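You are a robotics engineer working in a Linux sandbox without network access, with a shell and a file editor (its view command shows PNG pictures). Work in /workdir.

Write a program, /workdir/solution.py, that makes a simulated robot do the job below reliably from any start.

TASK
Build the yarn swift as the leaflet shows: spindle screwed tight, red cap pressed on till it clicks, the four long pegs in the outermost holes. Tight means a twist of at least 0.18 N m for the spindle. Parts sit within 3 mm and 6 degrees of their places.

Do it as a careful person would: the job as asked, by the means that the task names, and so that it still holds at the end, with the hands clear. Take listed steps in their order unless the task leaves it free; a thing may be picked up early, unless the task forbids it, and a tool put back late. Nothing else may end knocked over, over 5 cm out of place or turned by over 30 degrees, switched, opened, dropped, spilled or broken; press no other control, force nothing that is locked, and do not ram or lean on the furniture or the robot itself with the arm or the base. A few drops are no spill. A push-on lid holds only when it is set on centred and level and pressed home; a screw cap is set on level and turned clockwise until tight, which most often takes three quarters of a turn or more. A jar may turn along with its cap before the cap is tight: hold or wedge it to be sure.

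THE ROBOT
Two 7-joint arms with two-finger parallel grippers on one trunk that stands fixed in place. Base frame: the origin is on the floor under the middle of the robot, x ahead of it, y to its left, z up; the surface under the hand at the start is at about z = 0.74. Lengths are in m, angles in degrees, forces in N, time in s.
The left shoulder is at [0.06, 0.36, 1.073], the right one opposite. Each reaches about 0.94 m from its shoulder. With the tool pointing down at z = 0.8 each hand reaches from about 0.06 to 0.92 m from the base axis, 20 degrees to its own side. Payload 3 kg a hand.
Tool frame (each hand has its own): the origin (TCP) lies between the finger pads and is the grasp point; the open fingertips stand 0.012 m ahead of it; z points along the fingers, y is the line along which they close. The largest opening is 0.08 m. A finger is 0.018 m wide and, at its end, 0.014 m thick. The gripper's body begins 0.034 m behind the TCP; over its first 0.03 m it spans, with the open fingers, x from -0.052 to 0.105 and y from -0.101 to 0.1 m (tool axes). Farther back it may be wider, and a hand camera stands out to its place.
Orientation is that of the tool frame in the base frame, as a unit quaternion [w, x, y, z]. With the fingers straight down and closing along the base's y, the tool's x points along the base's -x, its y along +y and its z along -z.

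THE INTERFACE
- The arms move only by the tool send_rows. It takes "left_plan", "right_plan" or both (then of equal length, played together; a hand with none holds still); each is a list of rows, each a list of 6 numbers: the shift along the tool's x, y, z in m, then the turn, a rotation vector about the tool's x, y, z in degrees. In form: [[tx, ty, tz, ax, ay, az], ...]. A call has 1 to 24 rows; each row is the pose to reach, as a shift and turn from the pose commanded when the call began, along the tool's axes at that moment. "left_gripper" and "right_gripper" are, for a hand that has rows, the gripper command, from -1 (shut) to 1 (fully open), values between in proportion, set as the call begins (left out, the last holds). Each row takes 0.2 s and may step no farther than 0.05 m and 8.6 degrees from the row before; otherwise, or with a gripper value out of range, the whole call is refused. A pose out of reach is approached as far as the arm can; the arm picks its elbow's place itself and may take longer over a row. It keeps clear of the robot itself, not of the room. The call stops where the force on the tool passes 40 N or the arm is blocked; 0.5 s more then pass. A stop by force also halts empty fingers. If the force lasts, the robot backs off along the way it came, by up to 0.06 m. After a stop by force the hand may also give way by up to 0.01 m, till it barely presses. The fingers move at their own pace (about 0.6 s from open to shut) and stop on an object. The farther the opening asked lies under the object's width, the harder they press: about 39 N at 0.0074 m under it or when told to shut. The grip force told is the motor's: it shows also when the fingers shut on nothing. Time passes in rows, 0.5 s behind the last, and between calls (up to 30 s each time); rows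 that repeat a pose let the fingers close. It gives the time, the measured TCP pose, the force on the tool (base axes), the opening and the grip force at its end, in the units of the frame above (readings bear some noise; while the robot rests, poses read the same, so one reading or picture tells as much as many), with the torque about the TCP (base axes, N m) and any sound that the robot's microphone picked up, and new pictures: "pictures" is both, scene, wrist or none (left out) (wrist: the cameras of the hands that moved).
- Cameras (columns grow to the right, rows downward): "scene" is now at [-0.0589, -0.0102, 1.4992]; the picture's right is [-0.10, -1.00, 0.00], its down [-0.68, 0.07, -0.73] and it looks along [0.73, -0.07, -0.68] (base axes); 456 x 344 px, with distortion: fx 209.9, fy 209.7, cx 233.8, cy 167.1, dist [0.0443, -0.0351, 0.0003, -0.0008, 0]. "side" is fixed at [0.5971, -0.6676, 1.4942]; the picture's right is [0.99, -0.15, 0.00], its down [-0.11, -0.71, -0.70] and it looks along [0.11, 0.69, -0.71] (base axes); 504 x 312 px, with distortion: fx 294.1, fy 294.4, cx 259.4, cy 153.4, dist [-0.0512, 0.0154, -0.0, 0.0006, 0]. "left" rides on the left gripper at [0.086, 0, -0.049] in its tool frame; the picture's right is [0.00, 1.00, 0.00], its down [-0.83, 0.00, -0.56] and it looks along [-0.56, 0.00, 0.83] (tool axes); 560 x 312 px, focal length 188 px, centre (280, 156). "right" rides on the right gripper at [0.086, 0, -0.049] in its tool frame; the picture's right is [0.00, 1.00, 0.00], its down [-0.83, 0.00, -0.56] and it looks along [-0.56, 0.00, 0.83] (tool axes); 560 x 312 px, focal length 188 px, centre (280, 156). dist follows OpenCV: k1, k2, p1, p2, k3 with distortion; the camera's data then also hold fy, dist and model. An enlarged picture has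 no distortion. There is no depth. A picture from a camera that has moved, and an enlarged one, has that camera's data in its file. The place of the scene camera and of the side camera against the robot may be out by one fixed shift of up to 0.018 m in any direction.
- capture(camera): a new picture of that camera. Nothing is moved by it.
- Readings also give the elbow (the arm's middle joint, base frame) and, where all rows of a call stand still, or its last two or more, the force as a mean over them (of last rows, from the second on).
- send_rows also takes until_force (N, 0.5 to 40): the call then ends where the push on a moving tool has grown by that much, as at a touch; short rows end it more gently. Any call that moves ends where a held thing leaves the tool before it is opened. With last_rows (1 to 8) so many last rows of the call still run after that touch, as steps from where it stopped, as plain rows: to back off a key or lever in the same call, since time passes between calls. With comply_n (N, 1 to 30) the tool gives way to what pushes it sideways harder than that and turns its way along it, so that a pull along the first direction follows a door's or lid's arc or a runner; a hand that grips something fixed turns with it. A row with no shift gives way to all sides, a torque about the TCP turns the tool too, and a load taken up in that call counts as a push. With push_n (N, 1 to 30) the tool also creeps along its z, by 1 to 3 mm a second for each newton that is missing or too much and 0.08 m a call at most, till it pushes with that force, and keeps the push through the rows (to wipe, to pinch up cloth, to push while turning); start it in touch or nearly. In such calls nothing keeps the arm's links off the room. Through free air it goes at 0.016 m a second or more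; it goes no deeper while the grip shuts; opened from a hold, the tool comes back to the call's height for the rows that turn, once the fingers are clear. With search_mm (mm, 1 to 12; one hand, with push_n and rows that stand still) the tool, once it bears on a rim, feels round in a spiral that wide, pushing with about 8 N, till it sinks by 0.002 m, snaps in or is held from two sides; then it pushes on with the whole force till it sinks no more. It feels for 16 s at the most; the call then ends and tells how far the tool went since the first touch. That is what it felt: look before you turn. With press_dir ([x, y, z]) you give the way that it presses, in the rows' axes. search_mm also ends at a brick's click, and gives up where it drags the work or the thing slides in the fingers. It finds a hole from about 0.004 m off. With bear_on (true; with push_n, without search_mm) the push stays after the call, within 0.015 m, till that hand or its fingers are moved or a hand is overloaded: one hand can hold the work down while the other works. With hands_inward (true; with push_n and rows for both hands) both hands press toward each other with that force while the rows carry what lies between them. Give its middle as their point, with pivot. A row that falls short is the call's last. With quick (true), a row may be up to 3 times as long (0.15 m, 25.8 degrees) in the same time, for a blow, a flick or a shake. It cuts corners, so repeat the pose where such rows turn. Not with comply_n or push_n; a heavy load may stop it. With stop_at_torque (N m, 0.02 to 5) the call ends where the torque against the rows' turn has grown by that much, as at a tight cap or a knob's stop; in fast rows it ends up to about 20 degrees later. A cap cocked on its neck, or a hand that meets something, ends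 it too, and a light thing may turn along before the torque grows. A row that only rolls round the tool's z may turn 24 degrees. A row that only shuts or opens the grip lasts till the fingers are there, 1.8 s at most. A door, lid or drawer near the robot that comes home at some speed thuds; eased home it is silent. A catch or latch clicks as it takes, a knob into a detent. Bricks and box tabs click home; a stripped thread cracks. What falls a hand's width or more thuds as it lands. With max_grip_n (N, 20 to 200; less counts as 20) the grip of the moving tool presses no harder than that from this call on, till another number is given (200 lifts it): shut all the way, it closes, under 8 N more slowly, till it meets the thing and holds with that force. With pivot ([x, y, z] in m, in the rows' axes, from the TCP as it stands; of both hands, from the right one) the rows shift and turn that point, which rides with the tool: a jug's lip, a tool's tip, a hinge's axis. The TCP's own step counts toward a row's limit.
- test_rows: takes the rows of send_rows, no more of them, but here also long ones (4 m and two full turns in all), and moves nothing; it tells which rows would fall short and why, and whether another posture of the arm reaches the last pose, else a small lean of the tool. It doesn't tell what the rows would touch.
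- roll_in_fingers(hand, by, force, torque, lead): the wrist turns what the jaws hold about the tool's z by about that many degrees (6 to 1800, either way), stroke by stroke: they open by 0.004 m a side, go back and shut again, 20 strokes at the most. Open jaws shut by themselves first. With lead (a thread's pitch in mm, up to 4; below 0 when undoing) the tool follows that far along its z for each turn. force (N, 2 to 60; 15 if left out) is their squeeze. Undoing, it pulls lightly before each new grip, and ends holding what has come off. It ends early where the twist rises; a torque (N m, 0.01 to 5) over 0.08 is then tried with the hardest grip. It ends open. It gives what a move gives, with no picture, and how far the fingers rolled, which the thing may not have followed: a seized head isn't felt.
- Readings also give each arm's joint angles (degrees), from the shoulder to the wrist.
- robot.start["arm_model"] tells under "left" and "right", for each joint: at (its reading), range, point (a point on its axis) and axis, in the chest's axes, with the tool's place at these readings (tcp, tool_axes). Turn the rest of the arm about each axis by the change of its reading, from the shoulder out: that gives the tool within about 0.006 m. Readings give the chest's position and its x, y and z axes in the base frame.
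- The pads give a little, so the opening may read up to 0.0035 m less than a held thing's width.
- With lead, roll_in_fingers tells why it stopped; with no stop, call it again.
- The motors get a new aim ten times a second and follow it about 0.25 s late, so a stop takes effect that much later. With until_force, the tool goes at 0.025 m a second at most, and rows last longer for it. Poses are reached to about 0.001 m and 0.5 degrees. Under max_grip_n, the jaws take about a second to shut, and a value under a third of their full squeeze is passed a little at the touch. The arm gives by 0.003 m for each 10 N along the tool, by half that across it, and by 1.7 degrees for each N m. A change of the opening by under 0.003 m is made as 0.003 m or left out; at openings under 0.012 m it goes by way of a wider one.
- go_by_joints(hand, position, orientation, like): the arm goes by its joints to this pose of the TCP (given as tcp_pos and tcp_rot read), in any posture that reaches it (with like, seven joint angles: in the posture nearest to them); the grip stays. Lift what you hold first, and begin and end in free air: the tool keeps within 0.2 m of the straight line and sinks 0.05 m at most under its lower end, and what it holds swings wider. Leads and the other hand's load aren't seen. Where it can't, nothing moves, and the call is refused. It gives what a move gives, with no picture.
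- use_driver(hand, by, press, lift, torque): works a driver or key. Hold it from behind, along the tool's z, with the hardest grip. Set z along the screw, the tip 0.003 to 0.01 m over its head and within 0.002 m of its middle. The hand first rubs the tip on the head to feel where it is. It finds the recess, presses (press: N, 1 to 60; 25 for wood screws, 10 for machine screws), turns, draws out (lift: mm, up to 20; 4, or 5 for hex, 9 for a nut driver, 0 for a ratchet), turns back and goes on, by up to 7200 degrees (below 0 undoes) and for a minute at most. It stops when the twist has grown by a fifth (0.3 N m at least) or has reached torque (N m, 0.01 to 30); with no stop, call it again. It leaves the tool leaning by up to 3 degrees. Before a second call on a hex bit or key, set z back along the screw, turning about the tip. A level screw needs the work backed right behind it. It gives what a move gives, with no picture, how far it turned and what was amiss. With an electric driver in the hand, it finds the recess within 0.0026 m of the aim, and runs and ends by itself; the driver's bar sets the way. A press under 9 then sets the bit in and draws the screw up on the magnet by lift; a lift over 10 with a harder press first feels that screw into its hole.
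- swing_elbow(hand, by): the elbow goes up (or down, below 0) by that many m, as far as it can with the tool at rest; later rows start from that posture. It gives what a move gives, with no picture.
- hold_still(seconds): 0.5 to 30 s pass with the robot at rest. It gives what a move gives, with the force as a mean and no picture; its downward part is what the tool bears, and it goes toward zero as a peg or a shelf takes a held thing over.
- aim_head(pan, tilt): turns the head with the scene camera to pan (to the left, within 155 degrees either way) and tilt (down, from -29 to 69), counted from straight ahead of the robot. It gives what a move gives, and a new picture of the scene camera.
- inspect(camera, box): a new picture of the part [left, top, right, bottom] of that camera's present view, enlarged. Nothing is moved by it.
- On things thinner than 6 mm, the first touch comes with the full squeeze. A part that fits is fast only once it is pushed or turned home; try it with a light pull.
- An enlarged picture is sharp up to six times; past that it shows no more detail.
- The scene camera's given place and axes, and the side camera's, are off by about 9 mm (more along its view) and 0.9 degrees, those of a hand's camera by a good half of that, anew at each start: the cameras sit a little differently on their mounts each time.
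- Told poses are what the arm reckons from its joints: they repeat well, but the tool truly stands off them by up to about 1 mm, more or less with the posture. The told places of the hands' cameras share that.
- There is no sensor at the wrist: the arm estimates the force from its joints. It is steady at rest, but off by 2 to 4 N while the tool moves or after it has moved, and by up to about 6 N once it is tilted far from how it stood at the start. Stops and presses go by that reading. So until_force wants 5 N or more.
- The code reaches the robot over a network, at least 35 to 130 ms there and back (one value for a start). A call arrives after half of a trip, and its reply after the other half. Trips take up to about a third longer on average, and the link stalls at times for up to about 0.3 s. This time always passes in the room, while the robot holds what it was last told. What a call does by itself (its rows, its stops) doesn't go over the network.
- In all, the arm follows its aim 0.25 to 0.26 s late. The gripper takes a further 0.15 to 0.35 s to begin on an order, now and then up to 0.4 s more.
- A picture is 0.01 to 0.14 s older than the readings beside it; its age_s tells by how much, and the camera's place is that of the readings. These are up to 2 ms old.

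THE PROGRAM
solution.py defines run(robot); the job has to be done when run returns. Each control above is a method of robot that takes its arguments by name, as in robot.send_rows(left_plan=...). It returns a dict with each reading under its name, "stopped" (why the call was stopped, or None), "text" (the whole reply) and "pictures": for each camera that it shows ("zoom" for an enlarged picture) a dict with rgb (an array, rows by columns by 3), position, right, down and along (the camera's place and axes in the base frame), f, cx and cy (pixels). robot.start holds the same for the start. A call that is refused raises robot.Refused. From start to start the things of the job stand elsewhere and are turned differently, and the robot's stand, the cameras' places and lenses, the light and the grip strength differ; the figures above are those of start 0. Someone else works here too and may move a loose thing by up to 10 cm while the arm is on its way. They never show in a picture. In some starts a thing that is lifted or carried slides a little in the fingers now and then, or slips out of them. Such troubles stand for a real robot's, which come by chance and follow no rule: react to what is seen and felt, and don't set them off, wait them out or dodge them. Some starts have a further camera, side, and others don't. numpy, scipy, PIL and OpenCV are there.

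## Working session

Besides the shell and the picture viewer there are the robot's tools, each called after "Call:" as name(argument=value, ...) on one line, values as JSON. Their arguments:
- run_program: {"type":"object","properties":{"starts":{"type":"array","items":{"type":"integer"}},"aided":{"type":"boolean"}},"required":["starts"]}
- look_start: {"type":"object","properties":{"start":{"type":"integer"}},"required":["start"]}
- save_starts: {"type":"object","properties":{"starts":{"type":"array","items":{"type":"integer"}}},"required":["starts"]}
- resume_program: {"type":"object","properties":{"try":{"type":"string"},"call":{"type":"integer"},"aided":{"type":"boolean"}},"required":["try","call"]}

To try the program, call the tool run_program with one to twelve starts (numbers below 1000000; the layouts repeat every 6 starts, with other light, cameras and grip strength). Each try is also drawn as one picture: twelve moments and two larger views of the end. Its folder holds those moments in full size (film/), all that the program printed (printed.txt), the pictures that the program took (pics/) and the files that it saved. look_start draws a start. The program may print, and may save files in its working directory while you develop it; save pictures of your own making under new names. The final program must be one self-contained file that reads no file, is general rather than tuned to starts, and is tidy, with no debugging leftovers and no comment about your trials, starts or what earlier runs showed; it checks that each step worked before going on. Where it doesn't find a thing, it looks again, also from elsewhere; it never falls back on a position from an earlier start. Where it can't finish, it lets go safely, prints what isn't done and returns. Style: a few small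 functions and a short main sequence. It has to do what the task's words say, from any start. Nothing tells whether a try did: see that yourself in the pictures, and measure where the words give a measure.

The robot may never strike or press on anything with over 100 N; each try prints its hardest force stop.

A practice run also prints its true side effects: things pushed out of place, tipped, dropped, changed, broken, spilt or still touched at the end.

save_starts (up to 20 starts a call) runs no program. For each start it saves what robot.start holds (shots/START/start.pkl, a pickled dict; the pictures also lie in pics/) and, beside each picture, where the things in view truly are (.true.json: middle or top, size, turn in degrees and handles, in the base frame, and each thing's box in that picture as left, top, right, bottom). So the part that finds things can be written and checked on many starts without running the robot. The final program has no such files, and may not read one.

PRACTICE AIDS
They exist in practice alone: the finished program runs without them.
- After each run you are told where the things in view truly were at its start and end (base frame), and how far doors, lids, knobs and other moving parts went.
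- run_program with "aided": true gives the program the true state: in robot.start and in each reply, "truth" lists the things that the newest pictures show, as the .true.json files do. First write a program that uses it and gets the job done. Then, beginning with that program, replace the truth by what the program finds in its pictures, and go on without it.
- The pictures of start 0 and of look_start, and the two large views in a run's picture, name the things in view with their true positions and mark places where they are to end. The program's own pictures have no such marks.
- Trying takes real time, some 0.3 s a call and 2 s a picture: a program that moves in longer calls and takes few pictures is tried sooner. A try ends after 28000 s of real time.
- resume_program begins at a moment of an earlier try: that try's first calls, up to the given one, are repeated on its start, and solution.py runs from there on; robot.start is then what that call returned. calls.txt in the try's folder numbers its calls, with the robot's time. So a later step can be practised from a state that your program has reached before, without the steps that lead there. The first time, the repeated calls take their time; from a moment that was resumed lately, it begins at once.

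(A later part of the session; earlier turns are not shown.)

```bash
cd /workdir && wc -l dev/*.py && cat dev/a_head.py dev/b_vision.py
```

```text
    91 dev/a_head.py
   274 dev/b_vision.py
    91 dev/base.py
    81 dev/c_kit.py
   196 dev/d_hand.py
    65 dev/dbg.py
   295 dev/e_bench.py
   343 dev/f_steps.py
    46 dev/g_main.py
     5 dev/kin.py
    10 dev/m1.py
    19 dev/m2.py
    17 dev/m3.py
    13 dev/m4.py
    18 dev/mont.py
    20 dev/off.py
    10 dev/show2.py
    15 dev/showlog.py
    12 dev/t_a.py
    43 dev/t_cal.py
    32 dev/t_cal2.py
    32 dev/t_cal3.py
    19 dev/t_cap.py
    17 dev/t_col.py
    28 dev/t_dim.py
    59 dev/t_fing.py
    26 dev/t_fing2.py
    32 dev/t_fit.py
    25 dev/t_held.py
    26 dev/t_ik.py
    22 dev/t_peg.py
    17 dev/t_reach.py
    19 dev/t_surv.py
    50 dev/vis.py
  2068 total
import cv2
import numpy as np
from scipy.linalg import eigh
from scipy.ndimage import maximum_filter
from scipy.optimize import least_squares
from scipy.spatial.transform import Rotation

MM = 0.001
TABLE = 0.74
X, Y, Z = np.eye(3)
CAMERA = np.array([0.086, 0, -0.049])
CAMERA_AXES = np.array([[0, -0.8273, -0.5618], [1, 0, 0], [0, -0.5618, 0.8273]])


class Trouble(Exception):
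    """A step did not work."""


class Lost(Trouble):
    """A thing is not where it was last seen."""

    def __init__(self, thing, how):
        super().__init__(f"the {thing.name} {how}")
        thing.whole.astray = True


# ---------------------------------------------------------------- geometry

def vec(*a):
    return np.array(a, float)


def norm(v):
    return float(np.linalg.norm(v))


def turn(rotvec):
    return Rotation.from_rotvec(rotvec, degrees=True).as_matrix()


def rotvec(R):
    return Rotation.from_matrix(R).as_rotvec(degrees=True)


def wrap(angle, period=360):
    return (angle + period / 2) % period - period / 2


def heading(v):
    return float(np.degrees(np.arctan2(v[1], v[0])))


def towards(yaw):
    return turn(Z * yaw)[:, 0]


def tool(side, tilt=0):
    """Fingers down and the camera towards the heading `side`; tilt raises the camera."""
    return turn(Z * (side + 180)) @ turn(Y * (180 + tilt))


class Pose:
    def __init__(self, p, R=np.eye(3)):
        self.p, self.R = np.array(p, float), R

    def __mul__(self, other):
        return Pose(self.p + self.R @ other.p, self.R @ other.R)

    def __call__(self, points):
        return np.asarray(points, float) @ self.R.T + self.p

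    def inverse(self):
        return Pose(-self.R.T @ self.p, self.R.T)

    def moved(self, shift, spin=(0, 0, 0)):
        return Pose(self.p + shift, turn(spin) @ self.R)

    def swung(self, spin, pivot):
        return Pose(pivot + turn(spin) @ (self.p - pivot), turn(spin) @ self.R)

    @property
    def yaw(self):
        return heading(self.R[:, 0])

    @property
    def lean(self):
        return float(np.degrees(np.arccos(np.clip(self.R[2, 2], -1, 1))))


def flat(x, y, z, yaw=0):
    return Pose((x, y, z), turn(Z * yaw))


# ---------------------------------------------------------------- outlines
# An outline is a function of the eye's place. It gives points on the edges
# that can be seen from there, each with its edge's direction, in mm.

def line(a, b, spacing=3):
    a, b = vec(*a), vec(*b)
    n = max(3, round(norm(b - a) / spacing))
    points = a + (np.arange(n)[:, None] + 0.5) / n * (b - a)
    return np.c_[points, np.tile((b - a) / norm(b - a), (n, 1))]


def circle(r, z, x=0, facing=None):
    a = np.linspace(0, 2 * np.pi, round(18 + 2 * r), endpoint=False)
    c, s = np.cos(a), np.sin(a)
    edge = np.c_[x + r * c, r * s, z + 0 * a, -s, c, 0 * a]
    return edge if facing is None else edge[c * facing[0] + s * facing[1] > r]


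def flanks(r, z0, z1, eye):
    """The two lines along which an upright cylinder meets its background."""
    d = norm(eye[:2])
    if d < 2 * r:
        return np.zeros((0, 6))
    ends = [r * towards(heading(eye) + s * np.degrees(np.arccos(r / d))) for s in (1, -1)]
    return np.vstack([line(e + z0 * Z, e + z1 * Z, 1.5) for e in ends])


def hidden(points, eye, low, high):
    """Which points lie behind a box."""
    ray = points - eye + 1e-12
    a, b = (low - eye) / ray, (high - eye) / ray
    enter, leave = np.minimum(a, b).max(-1), np.maximum(a, b).min(-1)
    return (enter < leave) & (enter < 1) & (leave > 0)


def bar(length, width, height, holes=(), notch=0):
    """A bar along x that stands on z = 0; notch is 1 if its lap is cut from above, -1 from below."""
    l, w, n = length / 2, width / 2, width / 2 + 0.3

    def outline(eye):
        edges = [circle(r, height / 2 if notch > 0 and x == 0 else height, x) for x, r in holes]
        for s in (1, -1):
            edges.append(line((s * l, -w, height), (s * l, w, height), 2))
            if s * eye[0] > l:
                edges.append(line((s * l, -w, 0), (s * l, w, 0)))
            if notch > 0:
                edges.append(line((s * n, -w, height), (s * n, w, height), 2))
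            for z, cut in [(height, notch > 0)] + [(0, notch < 0)] * int(s * eye[1] > w):
                edges += [line((t * n * cut, s * w, z), (t * l, s * w, z)) for t in (1, -1)]
                if cut:
                    edges.append(line((-n, s * w, height / 2), (n, s * w, height / 2)))
        edges = np.vstack(edges)
        corners = np.sort(vec((n + 0.3, 0.3 - w, 0.3), (l - 0.3, w - 0.3, height - 0.3)) * (np.sign(eye[0]), 1, 1), 0)
        return edges[~hidden(edges[:, :3], eye, *corners)]
    return outline


def ring(r, height, bore=4.22):
    return lambda eye: np.vstack([circle(r, height), circle(bore, height), circle(r, 0, facing=eye)])


def turned(*profile):
    """A solid of revolution about z, given by (radius, height) from the bottom up."""
    r, z = np.array([(0, profile[0][1]), *profile, (0, profile[-1][1])], float).T
    slopes = np.arctan2(-np.diff(r), np.diff(z))

    def outline(eye):
        edges, away = [], max(norm(eye[:2]), 1e-6)
        for i in range(1, len(slopes)):
            rim = circle(r[i], z[i])
            outward = rim[:, :2] @ eye[:2] / r[i] - r[i]
            a, b = (np.cos(s) * outward + np.sin(s) * (eye[2] - z[i]) > 0 for s in slopes[i - 1:i + 1])
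            edges.append(rim[(a != b) | (a & (abs(slopes[i] - slopes[i - 1]) > 0.9))])
            cosine = (r[i] - np.tan(slopes[i]) * (eye[2] - z[i])) / away
            for s in (1, -1) if abs(cosine) < 1 else ():
                out = towards(heading(eye) + s * np.degrees(np.arccos(cosine)))
                edges.append(line(out * r[i] + Z * z[i], out * r[i + 1] + Z * z[i + 1], 2))
        edges = np.vstack(edges)
        rays = edges[:, None, :3] + np.arange(1, 50)[:, None] / 50 * (eye - edges[:, None, :3]) * 100 / norm(eye)
        inside = np.hypot(rays[..., 0], rays[..., 1]) < np.interp(rays[..., 2], z, r) - 0.2
        return edges[~inside.any(1)]
    return outline


def with_shaft(outline, z0, z1):
    """An outline with the spindle's shaft standing out of it."""
    return lambda eye: np.vstack([outline(eye), flanks(4, z0, z1 - 2.5, eye), circle(2.5, z1)])


def collar(eye):
    return np.vstack([circle(14.7, 34), circle(14.7, 18, facing=eye)])


def fingers(opening):
    """The sharp edges of both fingertips, in the tool's frame."""
    ends = [((7.85, 12.5, 10.5), (7.85, 1, 10.5)), ((8.72, 9.46, 8), (8.85, 9.42, -5)),
            ((8.8, 14.35, 8), (8.8, 14.43, -5)), ((-8.97, 7.5, -5.36), (-8.97, 1, -5.28)),
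            ((8, 8.05, -5.85), (-8, 8.03, -5.81)), ((9, 16.43, -7), (10, 22.9, -18.3)),
            ((-9, 8.2, -6.1), (-9.15, 9.65, -8.95))]
    one = np.vstack([line(a, b, 0.7) for a, b in ends]) + vec(0, opening / 2 / MM, 0, 0, 0, 0)
    return lambda eye: np.vstack([one, one * vec(1, -1, 1, 1, -1, 1)])


# ---------------------------------------------------------------- pictures

class Picture:
    """A hand camera's picture, with the boxes (pose, low and high corner) that hide things in it."""

    def __init__(self, data, tcp, mount, screens=()):
        self.rgb = data["rgb"].astype(np.float32)
        self.f, self.centre = data["f"], vec(data["cx"], data["cy"]) - 0.5
        self.tcp, self.screens = tcp, list(screens)
        self.camera = tcp * mount
        self.blurred = {}

    def pixels(self, points):
        d = (points - self.camera.p) @ self.camera.R
        return d[..., :2] / np.maximum(d[..., 2:], MM) * self.f + self.centre

    def sample(self, pixels, blur=0.7):
        blur = round(blur, 1)
        if blur not in self.blurred:
            self.blurred[blur] = cv2.GaussianBlur(self.rgb, (0, 0), blur)
        pixels = pixels.astype(np.float32)
        return cv2.remap(self.blurred[blur], pixels[..., 0], pixels[..., 1], cv2.INTER_LINEAR,
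                         borderMode=cv2.BORDER_REPLICATE)

    def shows(self, points):
        u = self.pixels(points)
        seen = np.all((u > 3) & (u < np.array(self.rgb.shape[1::-1]) - 4), axis=-1)
        for pose, low, high in self.screens:
            seen &= ~hidden(pose.inverse()(points), pose.inverse()(self.camera.p), low, high)
        return seen

    def trace(self, outline, pose):
        """The outline's points in view (in the part's frame), their pixels and their normals."""
        edges = outline(pose.inverse()(self.camera.p) / MM)
        edges = edges[self.shows(pose(edges[:, :3] * MM))]
        points = edges[:, :3] * MM
        u = self.pixels(pose(points))
        t = self.pixels(pose(points + edges[:, 3:] * 0.1 * MM)) - u
        t /= np.linalg.norm(t, axis=1, keepdims=True) + 1e-12
        return points, u, np.c_[t[:, 1], -t[:, 0]]

    def edges(self, u, n, reach):
        """For each pixel, the likeliest edge along its normal, and whether there is one."""
        k = np.arange(-reach - 1.5, reach + 1.6, 0.5)
        across = u[:, None] + n[:, None] * k[:, None]
        along = np.c_[n[:, 1], -n[:, 0]][:, None]
        profile = sum(self.sample(across + along * o) for o in (-1, 0, 1)) / 3
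        g, k = np.linalg.norm(profile[:, 4:] - profile[:, :-4], axis=2), k[3:-3]
        peaks = (g[:, 1:-1] >= g[:, 2:]) & (g[:, 1:-1] >= g[:, :-2]) & (g[:, 1:-1] > 7)
        j = np.argmax(peaks * np.sqrt(g[:, 1:-1]) * np.exp(-0.5 * (k / reach) ** 2), axis=1)
        a, b, c = (g[np.arange(len(u)), j + i] for i in range(3))
        offset = k[j] + 0.25 * (a - c) / np.minimum(a - 2 * b + c, -1e-6)
        return u + n * offset[:, None], peaks.any(1)

    def per_mm(self, point):
        return self.f * MM / max((point - self.camera.p) @ self.camera.R[:, 2], 0.03)


def grid(half, step):
    n = int(np.ceil(half / step))
    return np.arange(-n, n + 1) * step


def scan(picture, outline, pose, half, swing=0, axes=(X, Y), pivot=None, count=1):
    """The poses, within half (mm) and swing (degrees) in the axes' plane, whose outlines lie on most edges."""
    points = pose(picture.trace(outline, pose)[0])
    if len(points) < 12:
        return [pose]
    pivot, scale = points.mean(0) if pivot is None else pivot, picture.per_mm(points.mean(0))
    step = max(0.5, half / 14, 1 / scale)
    span, arc = max(1.0, step * scale), np.degrees(step * MM / np.linalg.norm(points - pivot, axis=1).mean())
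    shifts = np.dstack(np.meshgrid(grid(half, step), grid(half, step))) @ np.array(axes) * MM
    poses = [pose.swung(np.cross(*axes) * angle, pivot) for angle in grid(swing, arc)]
    scores = np.zeros((len(poses), *shifts.shape[:2]))
    for score, swung in zip(scores, poses):
        points, _, n = picture.trace(outline, swung)
        if len(points) >= 12:
            u = picture.pixels(swung(points) + shifts.reshape(-1, 1, 3))
            g = picture.sample(u + n * span, span * 0.6) - picture.sample(u - n * span, span * 0.6)
            g = np.linalg.norm(g, axis=2)
            weights = (n @ np.linalg.inv(n.T @ n + len(n) / 20 * np.eye(2)) * n).sum(1)
            score.flat = (g / (g + 25)) @ weights
    peaks = sorted(zip(*np.nonzero(scores == maximum_filter(scores, 3))), key=lambda peak: -scores[peak])
    found = [poses[k].moved(shifts[i, j]) for k, i, j in peaks[:count]]
    if half > 15:
        return [scan(picture, outline, p, 2 * step, min(swing, 2 * arc), axes, pivot)[0] for p in found]
    return found


def match(picture, outline, pose, reach):
    """The outline's points in view, the edges found near them, their normals, and whether each was found."""
    points, u, n = picture.trace(outline, pose)
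    found, ok = picture.edges(u, n, reach) if len(points) else (u, np.zeros(0, bool))
    return points, found, n, ok


def fit(picture, outline, pose, spread, prior=None):
    """Lays the outline on the picture's edges; spread is how far (mm, degrees) the pose may be from the prior.
    Gives the pose and the share of the outline that lies on edges, in the direction where it is least."""
    prior, scale = prior or pose, picture.per_mm(pose.p)
    x = np.r_[(pose.p - prior.p) / MM, rotvec(pose.R @ prior.R.T)]

    def misfit(x):
        return ((picture.pixels(prior.moved(x[:3] * MM, x[3:])(points)) - found) * n).sum(1)

    def errors(x):
        e = misfit(x)[ok]
        return np.r_[np.sign(e) * np.sqrt(np.log1p((e * 4 / least) ** 2)), 2 * x / spread]

    for mm, least in ((1.2, 3), (0.6, 2), (0.3, 1.5), (0.3, 1.5)):
        points, found, n, ok = match(picture, outline, prior.moved(x[:3] * MM, x[3:]), max(least, mm * scale))
        x = least_squares(errors, x, method="lm", max_nfev=120).x
    hits = n[ok & (abs(misfit(x)) < max(1, 0.3 * scale))]
    DBG['old'] = len(hits) / max(30, len(n))  # DEBUG
    share = eigh(hits.T @ hits, n.T @ n + np.eye(2), eigvals_only=True)[0]
    return prior.moved(x[:3] * MM, x[3:]), share * min(1, len(n) / 30)


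def best_fit(picture, outline, guesses, spread, prior=None):
    return max((fit(picture, outline, guess, vec(*spread), prior) for guess in guesses), key=lambda found: found[1])


# ---------------------------------------------------------------- the table from above

CELL = 3 * MM
CELLS = np.stack(np.meshgrid(np.arange(0.42, 1.04, CELL), np.arange(-0.75, 0.75, CELL), indexing="ij"), -1)
# Each colour's log(red / green), log(green / blue) and log brightness, less those of the table.
COLOURS = [("table", (0, 0, 0)), ("table", (0.03, 0.03, -0.5)), ("white", (0.14, 0.07, 0.3)),
           ("pale", (0.24, 0.29, 0.15)), ("pale", (0.32, 0.42, 0.1)), ("dark", (0.45, 0.28, -0.47)),
           ("brass", (0.39, 0.77, -0.41)), ("red", (1.2, 0.13, -0.6)), ("blue", (-0.25, -0.48, -0.4))]


def top_view(pictures, z, colours):
    """For each cell at height z, the share of the pictures that show one of the colours there."""
    points = np.dstack([CELLS, np.full(CELLS.shape[:2], z)])
    votes, views = np.zeros((2,) + CELLS.shape[:2], np.float32)
    wanted = np.array([name in colours for name, _ in COLOURS])
    for picture in pictures:
        seen = picture.shows(points)
        r, g, b = np.log(picture.sample(picture.pixels(points), 0.5) + 5).transpose(2, 0, 1)
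        tint = np.dstack([r - g, g - b, (r + g + b) / 3])
        tint -= np.median(tint[seen & (CELLS[..., 0] > 0.56)], axis=0)
        gaps = [(((tint - c) * vec(1, 1, 0.4)) ** 2).sum(2) for _, c in COLOURS]
        votes += seen & wanted[np.argmin(gaps, axis=0)]
        views += seen
    return votes / np.maximum(views, 1)


def stencil(length, width, yaw, is_round):
    """A kernel that gives 1 on a patch of this shape with another colour all round it."""
    k = grid(length / 2 + 0.025, CELL)
    u, v = np.abs(np.tensordot(turn(-Z * yaw)[:2, :2], np.meshgrid(k, k, indexing="ij"), 1))
    out = np.hypot(u, v) - width / 2 if is_round else np.maximum(u - length / 2, v - width / 2)
    inside, band = out < 0, (out > 3 * MM) & (out < 12 * MM)
    return (inside / inside.sum() - band / band.sum()).astype(np.float32)


def patches(view, length, width, is_round, count=4):
    """The likeliest patches of a shape in a top view, as (score, x, y, yaw)."""
    yaws = [0] if is_round else np.arange(0, 180, np.clip(0.8 / length, 2, 10))
    scores = np.array([cv2.filter2D(view, -1, stencil(length, width, a, is_round)) for a in yaws])
    best, found = scores.max(0), []
    for _ in range(count):
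        i, j = np.unravel_index(best.argmax(), best.shape)
        yaw = yaws[scores[:, i, j].argmax()]
        found.append((float(best[i, j]), *CELLS[i, j], yaw))
        near = np.abs((CELLS - CELLS[i, j]) @ turn(Z * yaw)[:2, :2])
        best[(near[..., 0] < length * 0.7) & (near[..., 1] < width)] = -1
    return found
```

```bash
cd /workdir && cat dev/c_kit.py dev/d_hand.py
```

```text
# ---------------------------------------------------------------- the kit

class Thing:
    """A part or a tray. Its origin is the middle of its underside; sizes are given in mm."""

    def __init__(self, name, size, colours, outline, tray=None, slot=None, blocks=None):
        self.name, self.colours, self.outline, self.tray = name, colours, outline, tray
        self.size = vec(*size) * MM
        self.is_round = size[0] == size[1]
        self.slot = None if slot is None else Pose(vec(*slot) * MM)
        self.blocks = np.array(blocks or [(size[0] / 2, size[1] / 2, 0, size[2])]) * MM
        self.hull = np.vstack([self.surface(*block) for block in self.blocks])
        self.play = 2 if size[2] > 4 * size[0] and not blocks else 0.2
        self.whole = self
        self.pose = self.seat = None
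        self.built = self.astray = False

    def surface(self, l, w, z0, z1):
        if self.is_round:
            rim = circle(l / MM, 0)[::3, :2] * MM
        else:
            rim = np.array([(x, y) for x in np.linspace(-l, l, int(l / 0.005)) for y in (-w, w)])
        return np.array([(x, y, z) for x, y in rim for z in np.linspace(z0, z1, 2 + int((z1 - z0) / 0.025))])

    @property
    def middle(self):
        return self.pose(Z * self.size[2] / 2)

    def gaps(self, points):
        """For each block, how far the points lie beside it and over it."""
        x, y, z = self.pose.inverse()(points).T
        return [(np.hypot(x, y) - l if self.is_round else np.maximum(abs(x) - l, abs(y) - w), z - top)
                for l, w, _, top in self.blocks]

    def distance(self, points):
        """How far the points keep from the thing and from the space under it."""
        return min(np.maximum(beside, over).min() for beside, over in self.gaps(points))

    def rests(self, place):
        """The ways in which it may lie about a place on the table."""
        length, radius = self.size[2], self.blocks[:, 0].max()
        if not self.is_round or length < radius:
            return [place]
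        lying = Pose((-length / 2, 0, radius), turn(Y * 90))
        if length > 3 * radius:
            return [place * lying, place * flat(0, 0, 0, 180) * lying]
        inverted = Pose(Z * length, turn(Y * 180))
        return [place, place * inverted] + [place * flat(0, 0, 0, yaw) * lying for yaw in range(0, 360, 20)]

    def screens(self, margin):
        return [(self.pose, vec(-l, -w, z0) - margin, vec(l, w, z1) + margin) for l, w, z0, z1 in self.blocks]


PEG_HOLES = [(s * r, 4.75) for s in (1, -1) for r in (130, 170, 210)]
ANY = ("white", "pale", "dark", "brass", "red")


class Kit:
    def __init__(self):
        pale = ("pale",)
        self.board = Thing("parts board", (190, 130, 24), ANY, bar(190, 130, 24))
        self.holder = Thing("peg holder", (230, 50, 20), pale, bar(230, 50, 20))
        self.foot = Thing("swift foot", (240, 40, 20), pale, bar(240, 40, 20, [(0, 4.2), (0, 7)], 1))
        self.cross = Thing("cross foot", (240, 40, 20), pale, bar(240, 40, 20, [(0, 4.5)], -1))
        self.dark = Thing("dark arm", (460, 30, 16), ("dark",), bar(460, 30, 16, PEG_HOLES + [(0, 4.2)], 1))
        self.pale = Thing("pale arm", (460, 30, 16), pale,
                          bar(460, 30, 16, PEG_HOLES + [(0, 4.2), (75, 3.2), (-75, 3.2)], -1))
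        self.spindle = Thing("spindle", (8, 8, 80), ("white",), with_shaft(collar, 34, 79.5), self.board,
                             (-40, -35, 6), [(4, 4, 0, 80), (15, 15, 18, 34)])
        self.spacer = Thing("spacer ring", (36, 36, 10), ("dark",), ring(18, 10), self.board, (-55, 35, 32))
        self.bearing = Thing("bearing washer", (42, 42, 5), ("white",), ring(21, 5), self.board, (10, 35, 32))
        self.washer = Thing("top washer", (28, 28, 5), ("brass",), ring(14, 5), self.board, (65, 35, 32))
        self.cap = Thing("red cap", (26, 26, 24), ("red",), turned((12, 0), (12, 9.5), (12.9, 15), (11, 21), (5.5, 24)), self.board, (40, -35, 24))
        self.pegs = [Thing(f"skein peg {i + 1}", (14, 14, 104), pale, turned((3, 0), (4.5, 1.5), (4.5, 14), (7, 14), (6.95, 100.2), (4, 104.4)), self.holder, (x, 0, 6.3))
                     for i, x in enumerate((-45, 0, 45, 90))]
        self.blue = Thing("yarn end peg", (13, 13, 54), ("blue",), turned((2, 0), (3, 1), (3, 14), (6.5, 14), (6.5, 50.6), (3.7, 54.2)), self.holder, (-90, 0, 6.3))
        self.rotor = [self.dark, self.pale, *self.pegs, self.blue]
        self.things = [self.board, self.holder, self.foot, self.cross, self.dark, self.pale, self.spindle,
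                       self.spacer, self.bearing, self.washer, self.cap, *self.pegs, self.blue]


# ---------------------------------------------------------------- hands

def shell(x0, x1, w, z0, z1):
    """Points on the face and the sides of a box."""
    xs, ys = np.linspace(x0, x1, 5), np.linspace(-w, w, 2 + w // 5)
    return [(x, y, z) for z in np.linspace(z0, z1, 3) for x in xs for y in ys if z == z0 or x in (x0, x1) or abs(y) == w]


BODY = np.array(shell(-24, 24, 103, -33, -110) + shell(-55, -24, 21, -43, -88) + shell(73, 117, 21, -46, -92))


def gripper_hull(opening):
    """Points on the fingers and on the gripper's body, in the tool's frame."""
    w = opening / 2 / MM
    tips = [(x, w + y, z) for x, z in ((-9, -5), (9, -5), (-9, 9), (9, 9), (-6, 12), (6, 12), (0, 12))
            for y in (0, 7, 14.5)]
    shanks = [(x, w + y, z) for x in (-10, 10) for y, z in ((16, -7), (23, -18), (32, -30))]
    half = np.array(tips + shanks)
    return np.vstack([half, half * (1, -1, 1), BODY]) * MM


class Hand:
    def __init__(self, robot, name, reading, sounds):
        self.robot, self.name, self.reading, self.sounds = robot, name, reading, sounds
        self.sign = 1 if name == "left" else -1
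        self.shoulder = vec(0.06, 0.36 * self.sign, 1.073)
        self.mount = Pose(CAMERA, CAMERA_AXES)
        self.load = None
        self.grasp = None

    def call(self, control, **arguments):
        reply = getattr(self.robot, control)(**arguments)
        self.reading.update(reply)
        self.sounds += [line for line in reply["text"].splitlines() if line.startswith("heard")]
        if self.load:
            self.load.pose = self.pose * self.grasp
            if "left the tool" in (reply.get("stopped") or ""):
                part, self.load = self.load, None
                raise Lost(part, "slipped out of the fingers")
        return reply

    @property
    def pose(self):
        w, x, y, z = self.reading[self.name + "_tcp_rot"]
        return Pose(self.reading[self.name + "_tcp_pos"], Rotation.from_quat([x, y, z, w]).as_matrix())

    @property
    def force(self):
        return vec(*self.reading[self.name + "_wrist_force"])

    @property
    def opening(self):
        return self.reading[self.name + "_opening"]

    def mid_side(self, pose):
        """The camera's heading with the wrist in the middle of its range."""
        return heading(pose((0, 0, -0.2)) - self.shoulder) + 135 * self.sign

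    def side(self, pose):
        """The camera's heading, counted so that the wrist turns through its own range."""
        middle = self.mid_side(pose)
        return middle + wrap(heading(pose.R[:, 1]) + 90 - middle)

    def reaches(self, pose):
        arm = (pose((0, 0, -0.207)) - self.shoulder) @ pose.R
        return (np.hypot(arm[2], norm(arm[:2]) - 0.088) < 0.708
                and abs(self.side(pose) - self.mid_side(pose)) < 156)

    def path(self, start, goal, step=0.04, spin=7.5):
        a, b = self.side(start), self.side(goal)
        first = turn(-Z * a) @ start.R
        rest = rotvec(turn(-Z * b) @ goal.R @ first.T)
        n = int(max(norm(goal.p - start.p) / step, (abs(b - a) + norm(rest)) / spin)) + 1
        return [Pose(start.p + f * (goal.p - start.p), turn(Z * (a + f * (b - a))) @ turn(f * rest) @ first)
                for f in np.arange(1, n + 1) / n]

    def follow(self, poses, width=None, **options):
        if width is not None:
            options[self.name + "_gripper"] = float(np.clip(width / 0.04 - 1, -1, 1))
        for chunk in np.array_split(poses, (len(poses) - 1) // 24 + 1):
            steps = [self.pose.inverse() * pose for pose in chunk]
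            options[self.name + "_plan"] = [np.r_[s.p, rotvec(s.R)].tolist() for s in steps]
            reply = self.call("send_rows", **options)
            if not reply["stopped"] and "out of reach" in reply["text"]:
                reply["stopped"] = "out of reach"
            if reply["stopped"]:
                break
        return reply

    def move(self, *goals, step=0.04, spin=7.5, **options):
        poses = [self.pose]
        for goal in goals:
            poses += self.path(poses[-1], goal, step, spin) + [goal]
        reply = self.follow(poses[1:], **options)
        if "left the tool" in (reply["stopped"] or ""):
            return self.move(goals[-1], step=step, spin=spin, **options)
        return reply

    def rise(self, height, **options):
        return self.move(self.pose.moved(Z * height), **options)

    def jaws(self, width):
        return self.follow([self.pose] * 5, width)

    def relax(self):
        """Gives way until the tool no longer pushes."""
        for _ in range(5):
            if norm(self.force) < 3.5:
                break
            self.move(self.pose.moved(self.force * vec(0.2, 0.2, 0.35) * MM))

    def feel_load(self):
        if not -4 * MM < self.opening - self.load.size[1] < 2 * MM:
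            part, self.load = self.load, None
            self.jaws(self.opening + 0.012)
            raise Lost(part, "is not in the fingers")

    def carry(self, *goals, **options):
        """Moves so that the load comes to the goals."""
        return self.move(*(goal * self.grasp.inverse() for goal in goals), **options)

    def ease(self, seat, edges, stop=0):
        """Feels the load down to `stop` over its seat, in small steps past the edges at these heights;
        where it bears, it tries again a little to the side. Gives whether it got there."""
        self.carry(seat.moved(Z * (edges[0] + 2.5 * MM)), step=2 * MM, until_force=8)
        free, tries = self.force[2], 0
        log = []  # DEBUG
        for _ in range(80):
            height, bears = self.load.pose.p[2] - seat.p[2], self.force[2] - free > 4.5 + 0.3 * tries
            log.append("%.1f:%.0f%s" % (height / MM, self.force[2] - free, "*" * int(bears)))  # DEBUG
            tries += bears
            if height < stop + (3 if bears else 0.8) * MM or tries > 12:
                break
            step = 1.5 if bears else -0.8 if any(abs(height - edge) < 3 * MM for edge in edges) else -2
            aside = 0.3 * np.sqrt(tries)
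            shift = Z * max(stop, height + step * MM) + towards(137 * tries) * aside * MM
            self.carry(seat.moved(shift, Z * aside * (-1) ** tries))
        print("   eased", tries, *log)  # DEBUG
        return height < stop + 3 * MM

    def straighten(self):
        """Brings the elbow back over the shoulder where it has wandered; the hand has to be in free air."""
        joints = vec(*self.reading[self.name + "_joint angles"])
        if abs(joints[2]) > 25:
            self.call("go_by_joints", hand=self.name, position=self.reading[self.name + "_tcp_pos"],
                      orientation=self.reading[self.name + "_tcp_rot"], like=(joints * (0, 0, 0, 1, 0, 1, 1)).tolist())

    def press(self, force, spin=0, rows=3, **options):
        """Pushes straight down, and turns clockwise about the vertical meanwhile."""
        poses = [self.pose.moved(0, -Z * spin * (k + 1) / rows) for k in range(rows)]
        return self.follow(poses, push_n=force, press_dir=(-self.pose.R[2]).tolist(), **options)

    def screens(self):
        """The fingers and the gripper's body, as boxes."""
        w = self.opening / 2
        boxes = [((-0.01, w - 0.5 * MM, -0.008), (0.01, w + 0.016, 0.0125)),
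                 ((-0.012, w + 0.006, -0.02), (0.012, w + 0.026, -0.005)),
                 ((-0.016, w + 0.006, -0.06), (0.016, w + 0.05, -0.018)),
                 ((-0.024, 0, -0.11), (0.024, 0.103, -0.032))]
        return [(self.pose * Pose((0, 0, 0), np.diag([1, s, 1])), vec(*low), vec(*high))
                for low, high in boxes for s in (1, -1)]

    def picture(self, points=None, margin=0.01):
        """A new picture, enlarged so that it holds the points with a margin."""
        box = np.array([0, 0, 560, 312])
        if points is not None:
            d = (self.pose * self.mount).inverse()(np.reshape(points, (-1, 3)))
            d[:, 2] = np.maximum(d[:, 2], 0.03)
            u, pad = d[:, :2] / d[:, 2:] * 188 + (280, 156), margin * 188 / d[:, 2:]
            low, high = np.maximum((u - pad).min(0), 0), np.minimum((u + pad).max(0), (560, 312))
            half = np.clip(((high - low) / (560, 312)).max(), 0.2, 1) * vec(280, 156)
            middle = np.clip((low + high) / 2, half, (560, 312) - half)
            box = np.r_[middle - half, middle + half].round().astype(int)
        if box[2] - box[0] > 500:
            data = self.call("capture", camera=self.name)["pictures"][self.name]
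        else:
            data = self.call("inspect", camera=self.name, box=box.tolist())["pictures"]["zoom"]
        return Picture(data, self.pose, self.mount, self.screens())

    def calibrate(self):
        """Finds how the camera sits on the gripper from where it sees the open fingers."""
        outline = fingers(self.opening)
        tcp, ray = self.pose, self.pose.R @ CAMERA / norm(CAMERA)
        for margin, half in ((0.025, 16), (0.006, 2)):
            picture = self.picture(tcp(outline(None)[:, :3] * MM), margin)
            picture.screens = []
            axes = (tcp.R[:, 1], np.cross(tcp.R[:, 1], ray))
            guesses = [scan(picture, outline, tcp.moved(ray * d * MM), half, 0, axes)[0] for d in grid(half - 2, 4)]
            seen, quality = best_fit(picture, outline, guesses, (30, 30, 30, 1, 1, 1), tcp)
            print("   calibrate %.2f" % quality)  # DEBUG
            if quality < 0.55:
                return False
            self.mount = seen.inverse() * picture.camera
        return True
```

```bash
cd /workdir && cat dev/e_bench.py
```

```text
# ---------------------------------------------------------------- the bench

HOVER = 0.075


def both_ways(pose):
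    return [pose, pose * flat(0, 0, 0, 180)]


def any_way(pose):
    return [flat(*pose.p, yaw) for yaw in range(0, 360, 10)]


def bar_grips(offsets, tilts):
    """Grips across a bar, as the tool's pose in the bar's frame; the bar's middle lies on the camera's side."""
    return [Pose(-towards(side) * offset * MM + Z * 0.016, tool(side, tilt))
            for offset in offsets for tilt in tilts for side in (0, 180)]


def round_grips(part, height, tilts, depths=(0,)):
    """Grips on an upright round part, those with the camera on its far side first."""
    away = heading(part.pose.p - vec(0.06, np.sign(part.pose.p[1]) * 0.36, 0)) - part.pose.yaw
    axes = [tool(away + side, tilt) for tilt in tilts for side in sorted(range(-90, 91, 10), key=abs)]
    return [Pose((Z * height - R[:, 2] * depth) * MM, R) for depth in depths for R in axes]


class Bench(Kit):
    """Both hands, and where everything was last seen."""

    def __init__(self, robot):
        super().__init__()
        reading, self.sounds = dict(robot.start), []
        self.hands = [Hand(robot, name, reading, self.sounds) for name in ("right", "left")]
        self.edge = None
        self.helper = None
        self.surveys = 0

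    # ------------------------------------------------------------ moving

    def clearance(self, points, skip=()):
        return min([t.distance(points) for t in self.things if t.pose and t not in skip], default=1)

    def admits(self, hand, tcp, part, margin=2 * MM):
        """Whether the hand can hold the part at this pose without touching anything else."""
        if not hand.reaches(tcp.moved((tcp.p - hand.shoulder) * margin)):
            return False
        points = tcp(gripper_hull(part.size[1] + 0.012))
        return points[:, 2].min() > TABLE + MM and self.clearance(points, [part]) > margin

    def travel(self, hand, goal, width=None):
        """Goes to the goal at the lowest height at which the way is clear, even if a round load slides down."""
        points = gripper_hull(max(hand.opening, width or 0))
        if hand.load:
            sag = Z * 0.02 * (hand.load.is_round and hand.load.pose.lean < 30)
            points = np.vstack([points, hand.grasp(hand.load.hull), hand.grasp(hand.load.hull - sag)])
        start, top = hand.pose, max(hand.pose.p[2], goal.p[2])
        for z in np.arange(top, top + 0.25, 0.012):
            up, over = (Pose((*pose.p[:2], z), pose.R) for pose in (start, goal))
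            swept = np.vstack([pose(points) for pose in hand.path(up, over, 0.02, 5)])
            if self.clearance(swept, [hand.load]) > 0.009 and swept[:, 2].min() > TABLE + 2 * MM:
                break
        stopped = hand.move(up, over, step=0.025 if hand.load else 0.04, width=width)["stopped"]
        if stopped or z > goal.p[2] and hand.move(goal, step=0.01 if goal.p[2] < 0.97 else 0.04)["stopped"]:
            raise Trouble(f"the {hand.name} hand was stopped on its way")

    def retire(self, hand):
        rest = Pose((0.52, 0.5 * hand.sign, 0.98), tool(45 * hand.sign, 0))
        if norm(hand.pose.p - rest.p) > 0.01 and hand is not self.helper:
            self.travel(hand, rest)
            hand.straighten()

    def make_way(self, hand):
        self.retire(next(other for other in self.hands if other is not hand))

    # ------------------------------------------------------------ looking

    def overlook(self, hand):
        """Takes the hand high over the table, to another place each time."""
        x, y = ((0.57, 0.22), (0.6, 0.36), (0.54, 0.14))[self.surveys % 3]
        self.travel(hand, Pose((x, y * hand.sign, 1.04), tool(0, 38)), None if hand.load else 0.08)

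    def prepare(self):
        for hand in self.hands:
            hand.rise(max(0.0, 1.0 - hand.pose.p[2]))
            for self.surveys in range(3):
                self.overlook(hand)
                if hand.calibrate():
                    break
            else:
                raise Trouble(f"the {hand.name} camera does not see its fingers")
        self.surveys = 0

    def survey(self):
        """Looks over the whole table and notes where the trays and the loose bars lie."""
        for hand in self.hands:
            self.overlook(hand)
        self.surveys += 1
        pictures = [hand.picture() for hand in self.hands]
        floor = top_view(pictures, TABLE, ("table", "white"))[:, 80:-80].mean(1) < 0.3
        self.edge = self.edge or CELLS[np.flatnonzero(floor[:70]).max(initial=0), 0, 0]
        found = [t for t in self.things if t.built]
        for kind in ([self.board], [self.dark], [self.pale], [self.holder, self.foot, self.cross]):
            sought = [t for t in kind if not t.built and not self.holding(t)]
            places = [flat(*t.pose.p[:2], TABLE, t.pose.yaw) for t in sought if t.pose]
            places += self.spots(pictures, kind[0], 0.015, found, len(kind) + 1)
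            if self.board in kind:
                places += [place * flat(0, 0, 0, 90) for place in places]
            for place in places:
                if sought and all(norm(place.p - t.pose.p) > 0.02 for t in found):
                    thing = self.identify(place, sought)
                    found += [thing] * bool(thing)
                    sought = [t for t in sought if t is not thing]
        for tray, mark in ((self.holder, self.blue), (self.board, self.cap)):
            for seen in self.spots(pictures, mark, 0.042) if tray.pose and not mark.pose else []:
                tray.pose = min(both_ways(tray.pose), key=lambda p: norm((p * mark.slot).p - seen.p))
        for thing in self.things:
            if thing.tray and thing.tray.pose and not (thing.astray or self.holding(thing)):
                thing.pose = thing.tray.pose * thing.slot
        missing = [t.name for t in self.things if not t.pose]
        if missing:
            raise Trouble("not found: " + ", ".join(missing))

    def spots(self, pictures, thing, height, taken=(), count=1, lying=False):
        """Where patches of the thing's colour and shape show, apart from the things that are taken."""
        view = top_view(pictures, TABLE + height, thing.colours) * (CELLS[..., 0] > self.edge)
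        for other in taken:
            cells = np.abs((CELLS - other.pose.p[:2]) @ other.pose.R[:2, :2])
            view[np.all(cells < other.size[:2] / 2 + 8 * MM, axis=2)] = 0
        shape = (thing.size[2], max(thing.size[1], 0.014), False) if lying else (*thing.size[:2], thing.is_round)
        found = patches(view.astype(np.float32), *shape, count)
        return [flat(x, y, TABLE, yaw) for score, x, y, yaw in found if score > 0.3]

    def identify(self, place, things):
        """Which of the things lies about at this place on the table, if any."""
        hand = min(self.hands, key=lambda hand: norm(hand.pose.p - place.p))
        picture = hand.picture(place(things[0].hull), 0.03)
        spread = (20, 20, 0.1, 0.05, 0.05, 9)
        fits = [(*best_fit(picture, t.outline, scan(picture, t.outline, place, 40, 6, count=3), spread), t) for t in things]
        pose, quality, thing = max(fits, key=lambda f: f[1])
        log_fit(picture, thing.outline, pose, quality, thing.name, ["%.2f" % f[1] for f in fits], prior=place)  # DEBUG
        if quality > 0.5:
            thing.pose = min(both_ways(pose), key=lambda p: abs(wrap(p.yaw - (thing.pose or pose).yaw)))
            thing.astray = False
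            return thing

    def settle(self, part, pose):
        """Where the part would come to rest on whatever lies under this pose."""
        middle = Z * part.size[2] / 2
        under = [t for t in self.things if t is not part and t.distance(pose(part.hull)) < 0.03]

        def dropped(roll, pitch):
            swung = pose.swung(roll * towards(along) + pitch * towards(along + 90), pose(middle))
            points = swung(part.hull)
            room = [over[beside < 0].min(initial=1) for t in under for beside, over in t.gaps(points)]
            return swung.moved(-Z * min(room + [points[:, 2].min() - TABLE]))

        along = heading(pose.R[:, 2] if pose.lean > 45 else pose.R[:, 0])
        return min((dropped(r, p) for r in grid(18, 6) for p in grid(24, 1)), key=lambda p: p(middle)[2])

    def find(self, thing):
        """Looks from above, and from two more places, for a thing that fell or was knocked."""
        last, slot = thing.middle, thing.tray and thing.tray.pose * thing.slot
        hand = min(self.hands, key=lambda hand: norm(hand.shoulder - last))
        taken = [t for t in self.things if t.colours == thing.colours and t is not thing and not thing.built]
        self.make_way(hand)
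        for x, y in ((-0.1, 0), (-0.04, 0.12), (-0.14, -0.08)):
            above = (np.clip(last[0] + x, 0.5, 0.72), np.clip(last[1] + y * hand.sign, -0.55, 0.55), 1.0)
            self.travel(hand, Pose(above, tool(0, 38)), None if hand.load else 0.08)
            height = thing.pose.p[2] + thing.size[2] - TABLE if thing.built else 0.015
            spots = self.spots([hand.picture()], thing, height, taken, 5, thing.size[2] > 2 * thing.size[0])
            choices = [[pose] for pose in (slot, thing.pose if thing.built else thing.seat) if pose]
            for spot in sorted(spots, key=lambda spot: norm(spot.p - last)):
                rests = [spot.moved(Z * (thing.pose.p[2] - TABLE))] if thing.built else thing.rests(spot)
                settled = [] if thing.built else [self.settle(thing, pose) for pose in rests]
                choices.append(rests + [a for a, b in zip(settled, rests) if norm(a.p - b.p) > 2 * MM])
            for poses in choices:
                picture = self.view(hand, thing, 25, poses[0](thing.hull))
                guesses = [g for pose in poses for g in scan(picture, thing.outline, pose, 16, 8, count=2)]
                pose, quality = best_fit(picture, thing.outline, guesses, (9, 9, 2, 2, 2, 3))
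                log_fit(picture, thing.outline, pose, quality, thing.name, "find", prior=poses[0])  # DEBUG
                if quality > 0.55:
                    self.place(thing, pose if thing.is_round else min(both_ways(pose), key=lambda p: abs(wrap(p.yaw - thing.pose.yaw))))
                    thing.tray = thing.tray if poses[0] is slot else None
                    return
        thing.pose = slot or thing.pose

    def view(self, hand, thing, margin, points=None):
        """A picture of the thing, with all that may hide it."""
        if points is None:
            points = thing.pose(thing.hull[np.abs(thing.hull[:, 0]) < 0.125])
        picture = hand.picture(points, (margin + 4) * MM)
        for other in self.things:
            if other.pose and other not in (thing, thing.whole):
                picture.screens += other.screens(MM if other is hand.load else -2 * MM)
        return picture

    def sight(self, hand, thing, half, swing=0, spread=None, points=None, outline=None):
        """Measures a thing that stands within half (mm) and swing (degrees) of where it was last seen."""
        outline, askew = outline or thing.outline, thing.pose.lean > 3
        spread = spread or ((9, 9, 2, 3, 3, 3) if askew else (9, 9, 0.5, thing.play, thing.play, 3))
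        picture = self.view(hand, thing, half, points)
        guesses = scan(picture, outline, thing.pose, half, 0 if thing.is_round and not askew else swing or half / 3)
        pose, quality = best_fit(picture, outline, guesses, spread)
        log_fit(picture, outline, pose, quality, thing.name, prior=thing.pose)  # DEBUG
        if quality < 0.45:
            raise Lost(thing, "is not seen where it should be")
        self.place(thing, pose)

    def place(self, thing, pose):
        """Notes a thing's pose; if it is part of the swift, the other parts go with it."""
        hub, was, whole = self.foot.pose.p, thing.pose, thing.whole
        shift, spin = (pose.p - was.p) * (1, 1, 0), wrap(pose.yaw - was.yaw) * (not thing.is_round)
        if norm((was.p - hub)[:2]) > 0.05:
            shift, spin = 0, wrap(heading(pose.p - hub) - heading(was.p - hub))
        group = self.rotor if whole in self.rotor else [self.foot, self.cross]
        for other in self.things:
            if whole.built and other.built:
                other.pose = other.pose.swung(Z * spin * (other in group), hub).moved(shift)
        thing.pose = pose

    # ------------------------------------------------------------ handling

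    def holding(self, part):
        return next((hand for hand in self.hands if hand.load is part), None)

    def choose(self, part, pose, grips, goals, margin=2 * MM):
        """The first grip, and its hand, that serves both with the part at the pose and at one of its goals."""
        hands = sorted(set(self.hands) - {self.helper}, key=lambda hand: norm(hand.shoulder - pose.p))
        for grip in grips:
            for hand in hands:
                if self.admits(hand, pose * grip, part, margin) and any(self.admits(hand, g * grip, part) for g in goals):
                    return hand, grip
        return None, None

    def close_on(self, hand, part, grip):
        goal = part.pose * grip
        hand.move(goal.moved(Z * 0.03), step=0.01)
        free = hand.force[2]
        for _ in range(4):
            if hand.move(goal, step=0.005, until_force=10)["stopped"] or hand.force[2] - free > 7:
                hand.rise(0.03, step=0.01)
                raise Lost(part, "cannot be reached: the hand meets something")
            if norm(hand.pose.p - goal.p) < 0.7 * MM:
                break
        hand.jaws(0)

    def pick(self, part, grips, goals):
        """Finds the part and closes a hand on it."""
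        if self.holding(part):
            return self.holding(part)
        for half in (14, 4):
            hand, grip = self.choose(part, part.pose, grips, goals)
            if not hand:
                raise Trouble(f"no way to grip the {part.name}")
            hover = (part.pose * grip).moved(Z * HOVER)
            if half < 14 and norm(hover.p - hand.pose.p) < 0.02 and norm(rotvec(hover.R @ hand.pose.R.T)) < 12:
                break
            self.make_way(hand)
            self.travel(hand, hover, part.size[1] + 0.012)
            self.sight(hand, part, half)
        self.close_on(hand, part, grip)
        hand.load, hand.grasp = part, hand.pose.inverse() * part.pose
        hand.grasp.p[1] -= hand.grasp(grip.p)[1]
        hand.feel_load()
        return hand

    def check_load(self, hand):
        """Measures anew how the load sits in the fingers; it may have slid or swung between them."""
        def measure(picture, pose, half, swing):
            guesses = scan(picture, part.outline, pose, half, swing, hand.pose.R.T[[0, 2]], hand.pose.p, 1 + half // 5)
            return best_fit(picture, part.outline, guesses, [3] * 6)

        hand.feel_load()
        part = hand.load
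        picture = self.view(hand, part, 2)
        pose, quality = measure(picture, part.pose, 2, 0)
        log_fit(picture, part.outline, pose, quality, "held " + part.name, prior=part.pose)  # DEBUG
        if quality < 0.8:
            picture = self.view(hand, part, 30)
            for half, swing in ((10, 10), (24, 2), (40, 24)):
                other = measure(picture, part.pose, half, swing)
                if other[1] > quality + 0.1:
                    pose, quality = other
                    log_fit(picture, part.outline, pose, quality, "held " + part.name, "wide", prior=part.pose)  # DEBUG
        if quality < 0.5:
            raise Trouble(f"the {part.name} is not seen in the fingers")
        hand.grasp, part.pose = hand.pose.inverse() * pose, pose

    def release(self, hand):
        part, hand.load = hand.load, None
        hand.relax()
        hand.jaws(part.size[1] + 0.012)
        hand.rise(HOVER, step=0.02)
```

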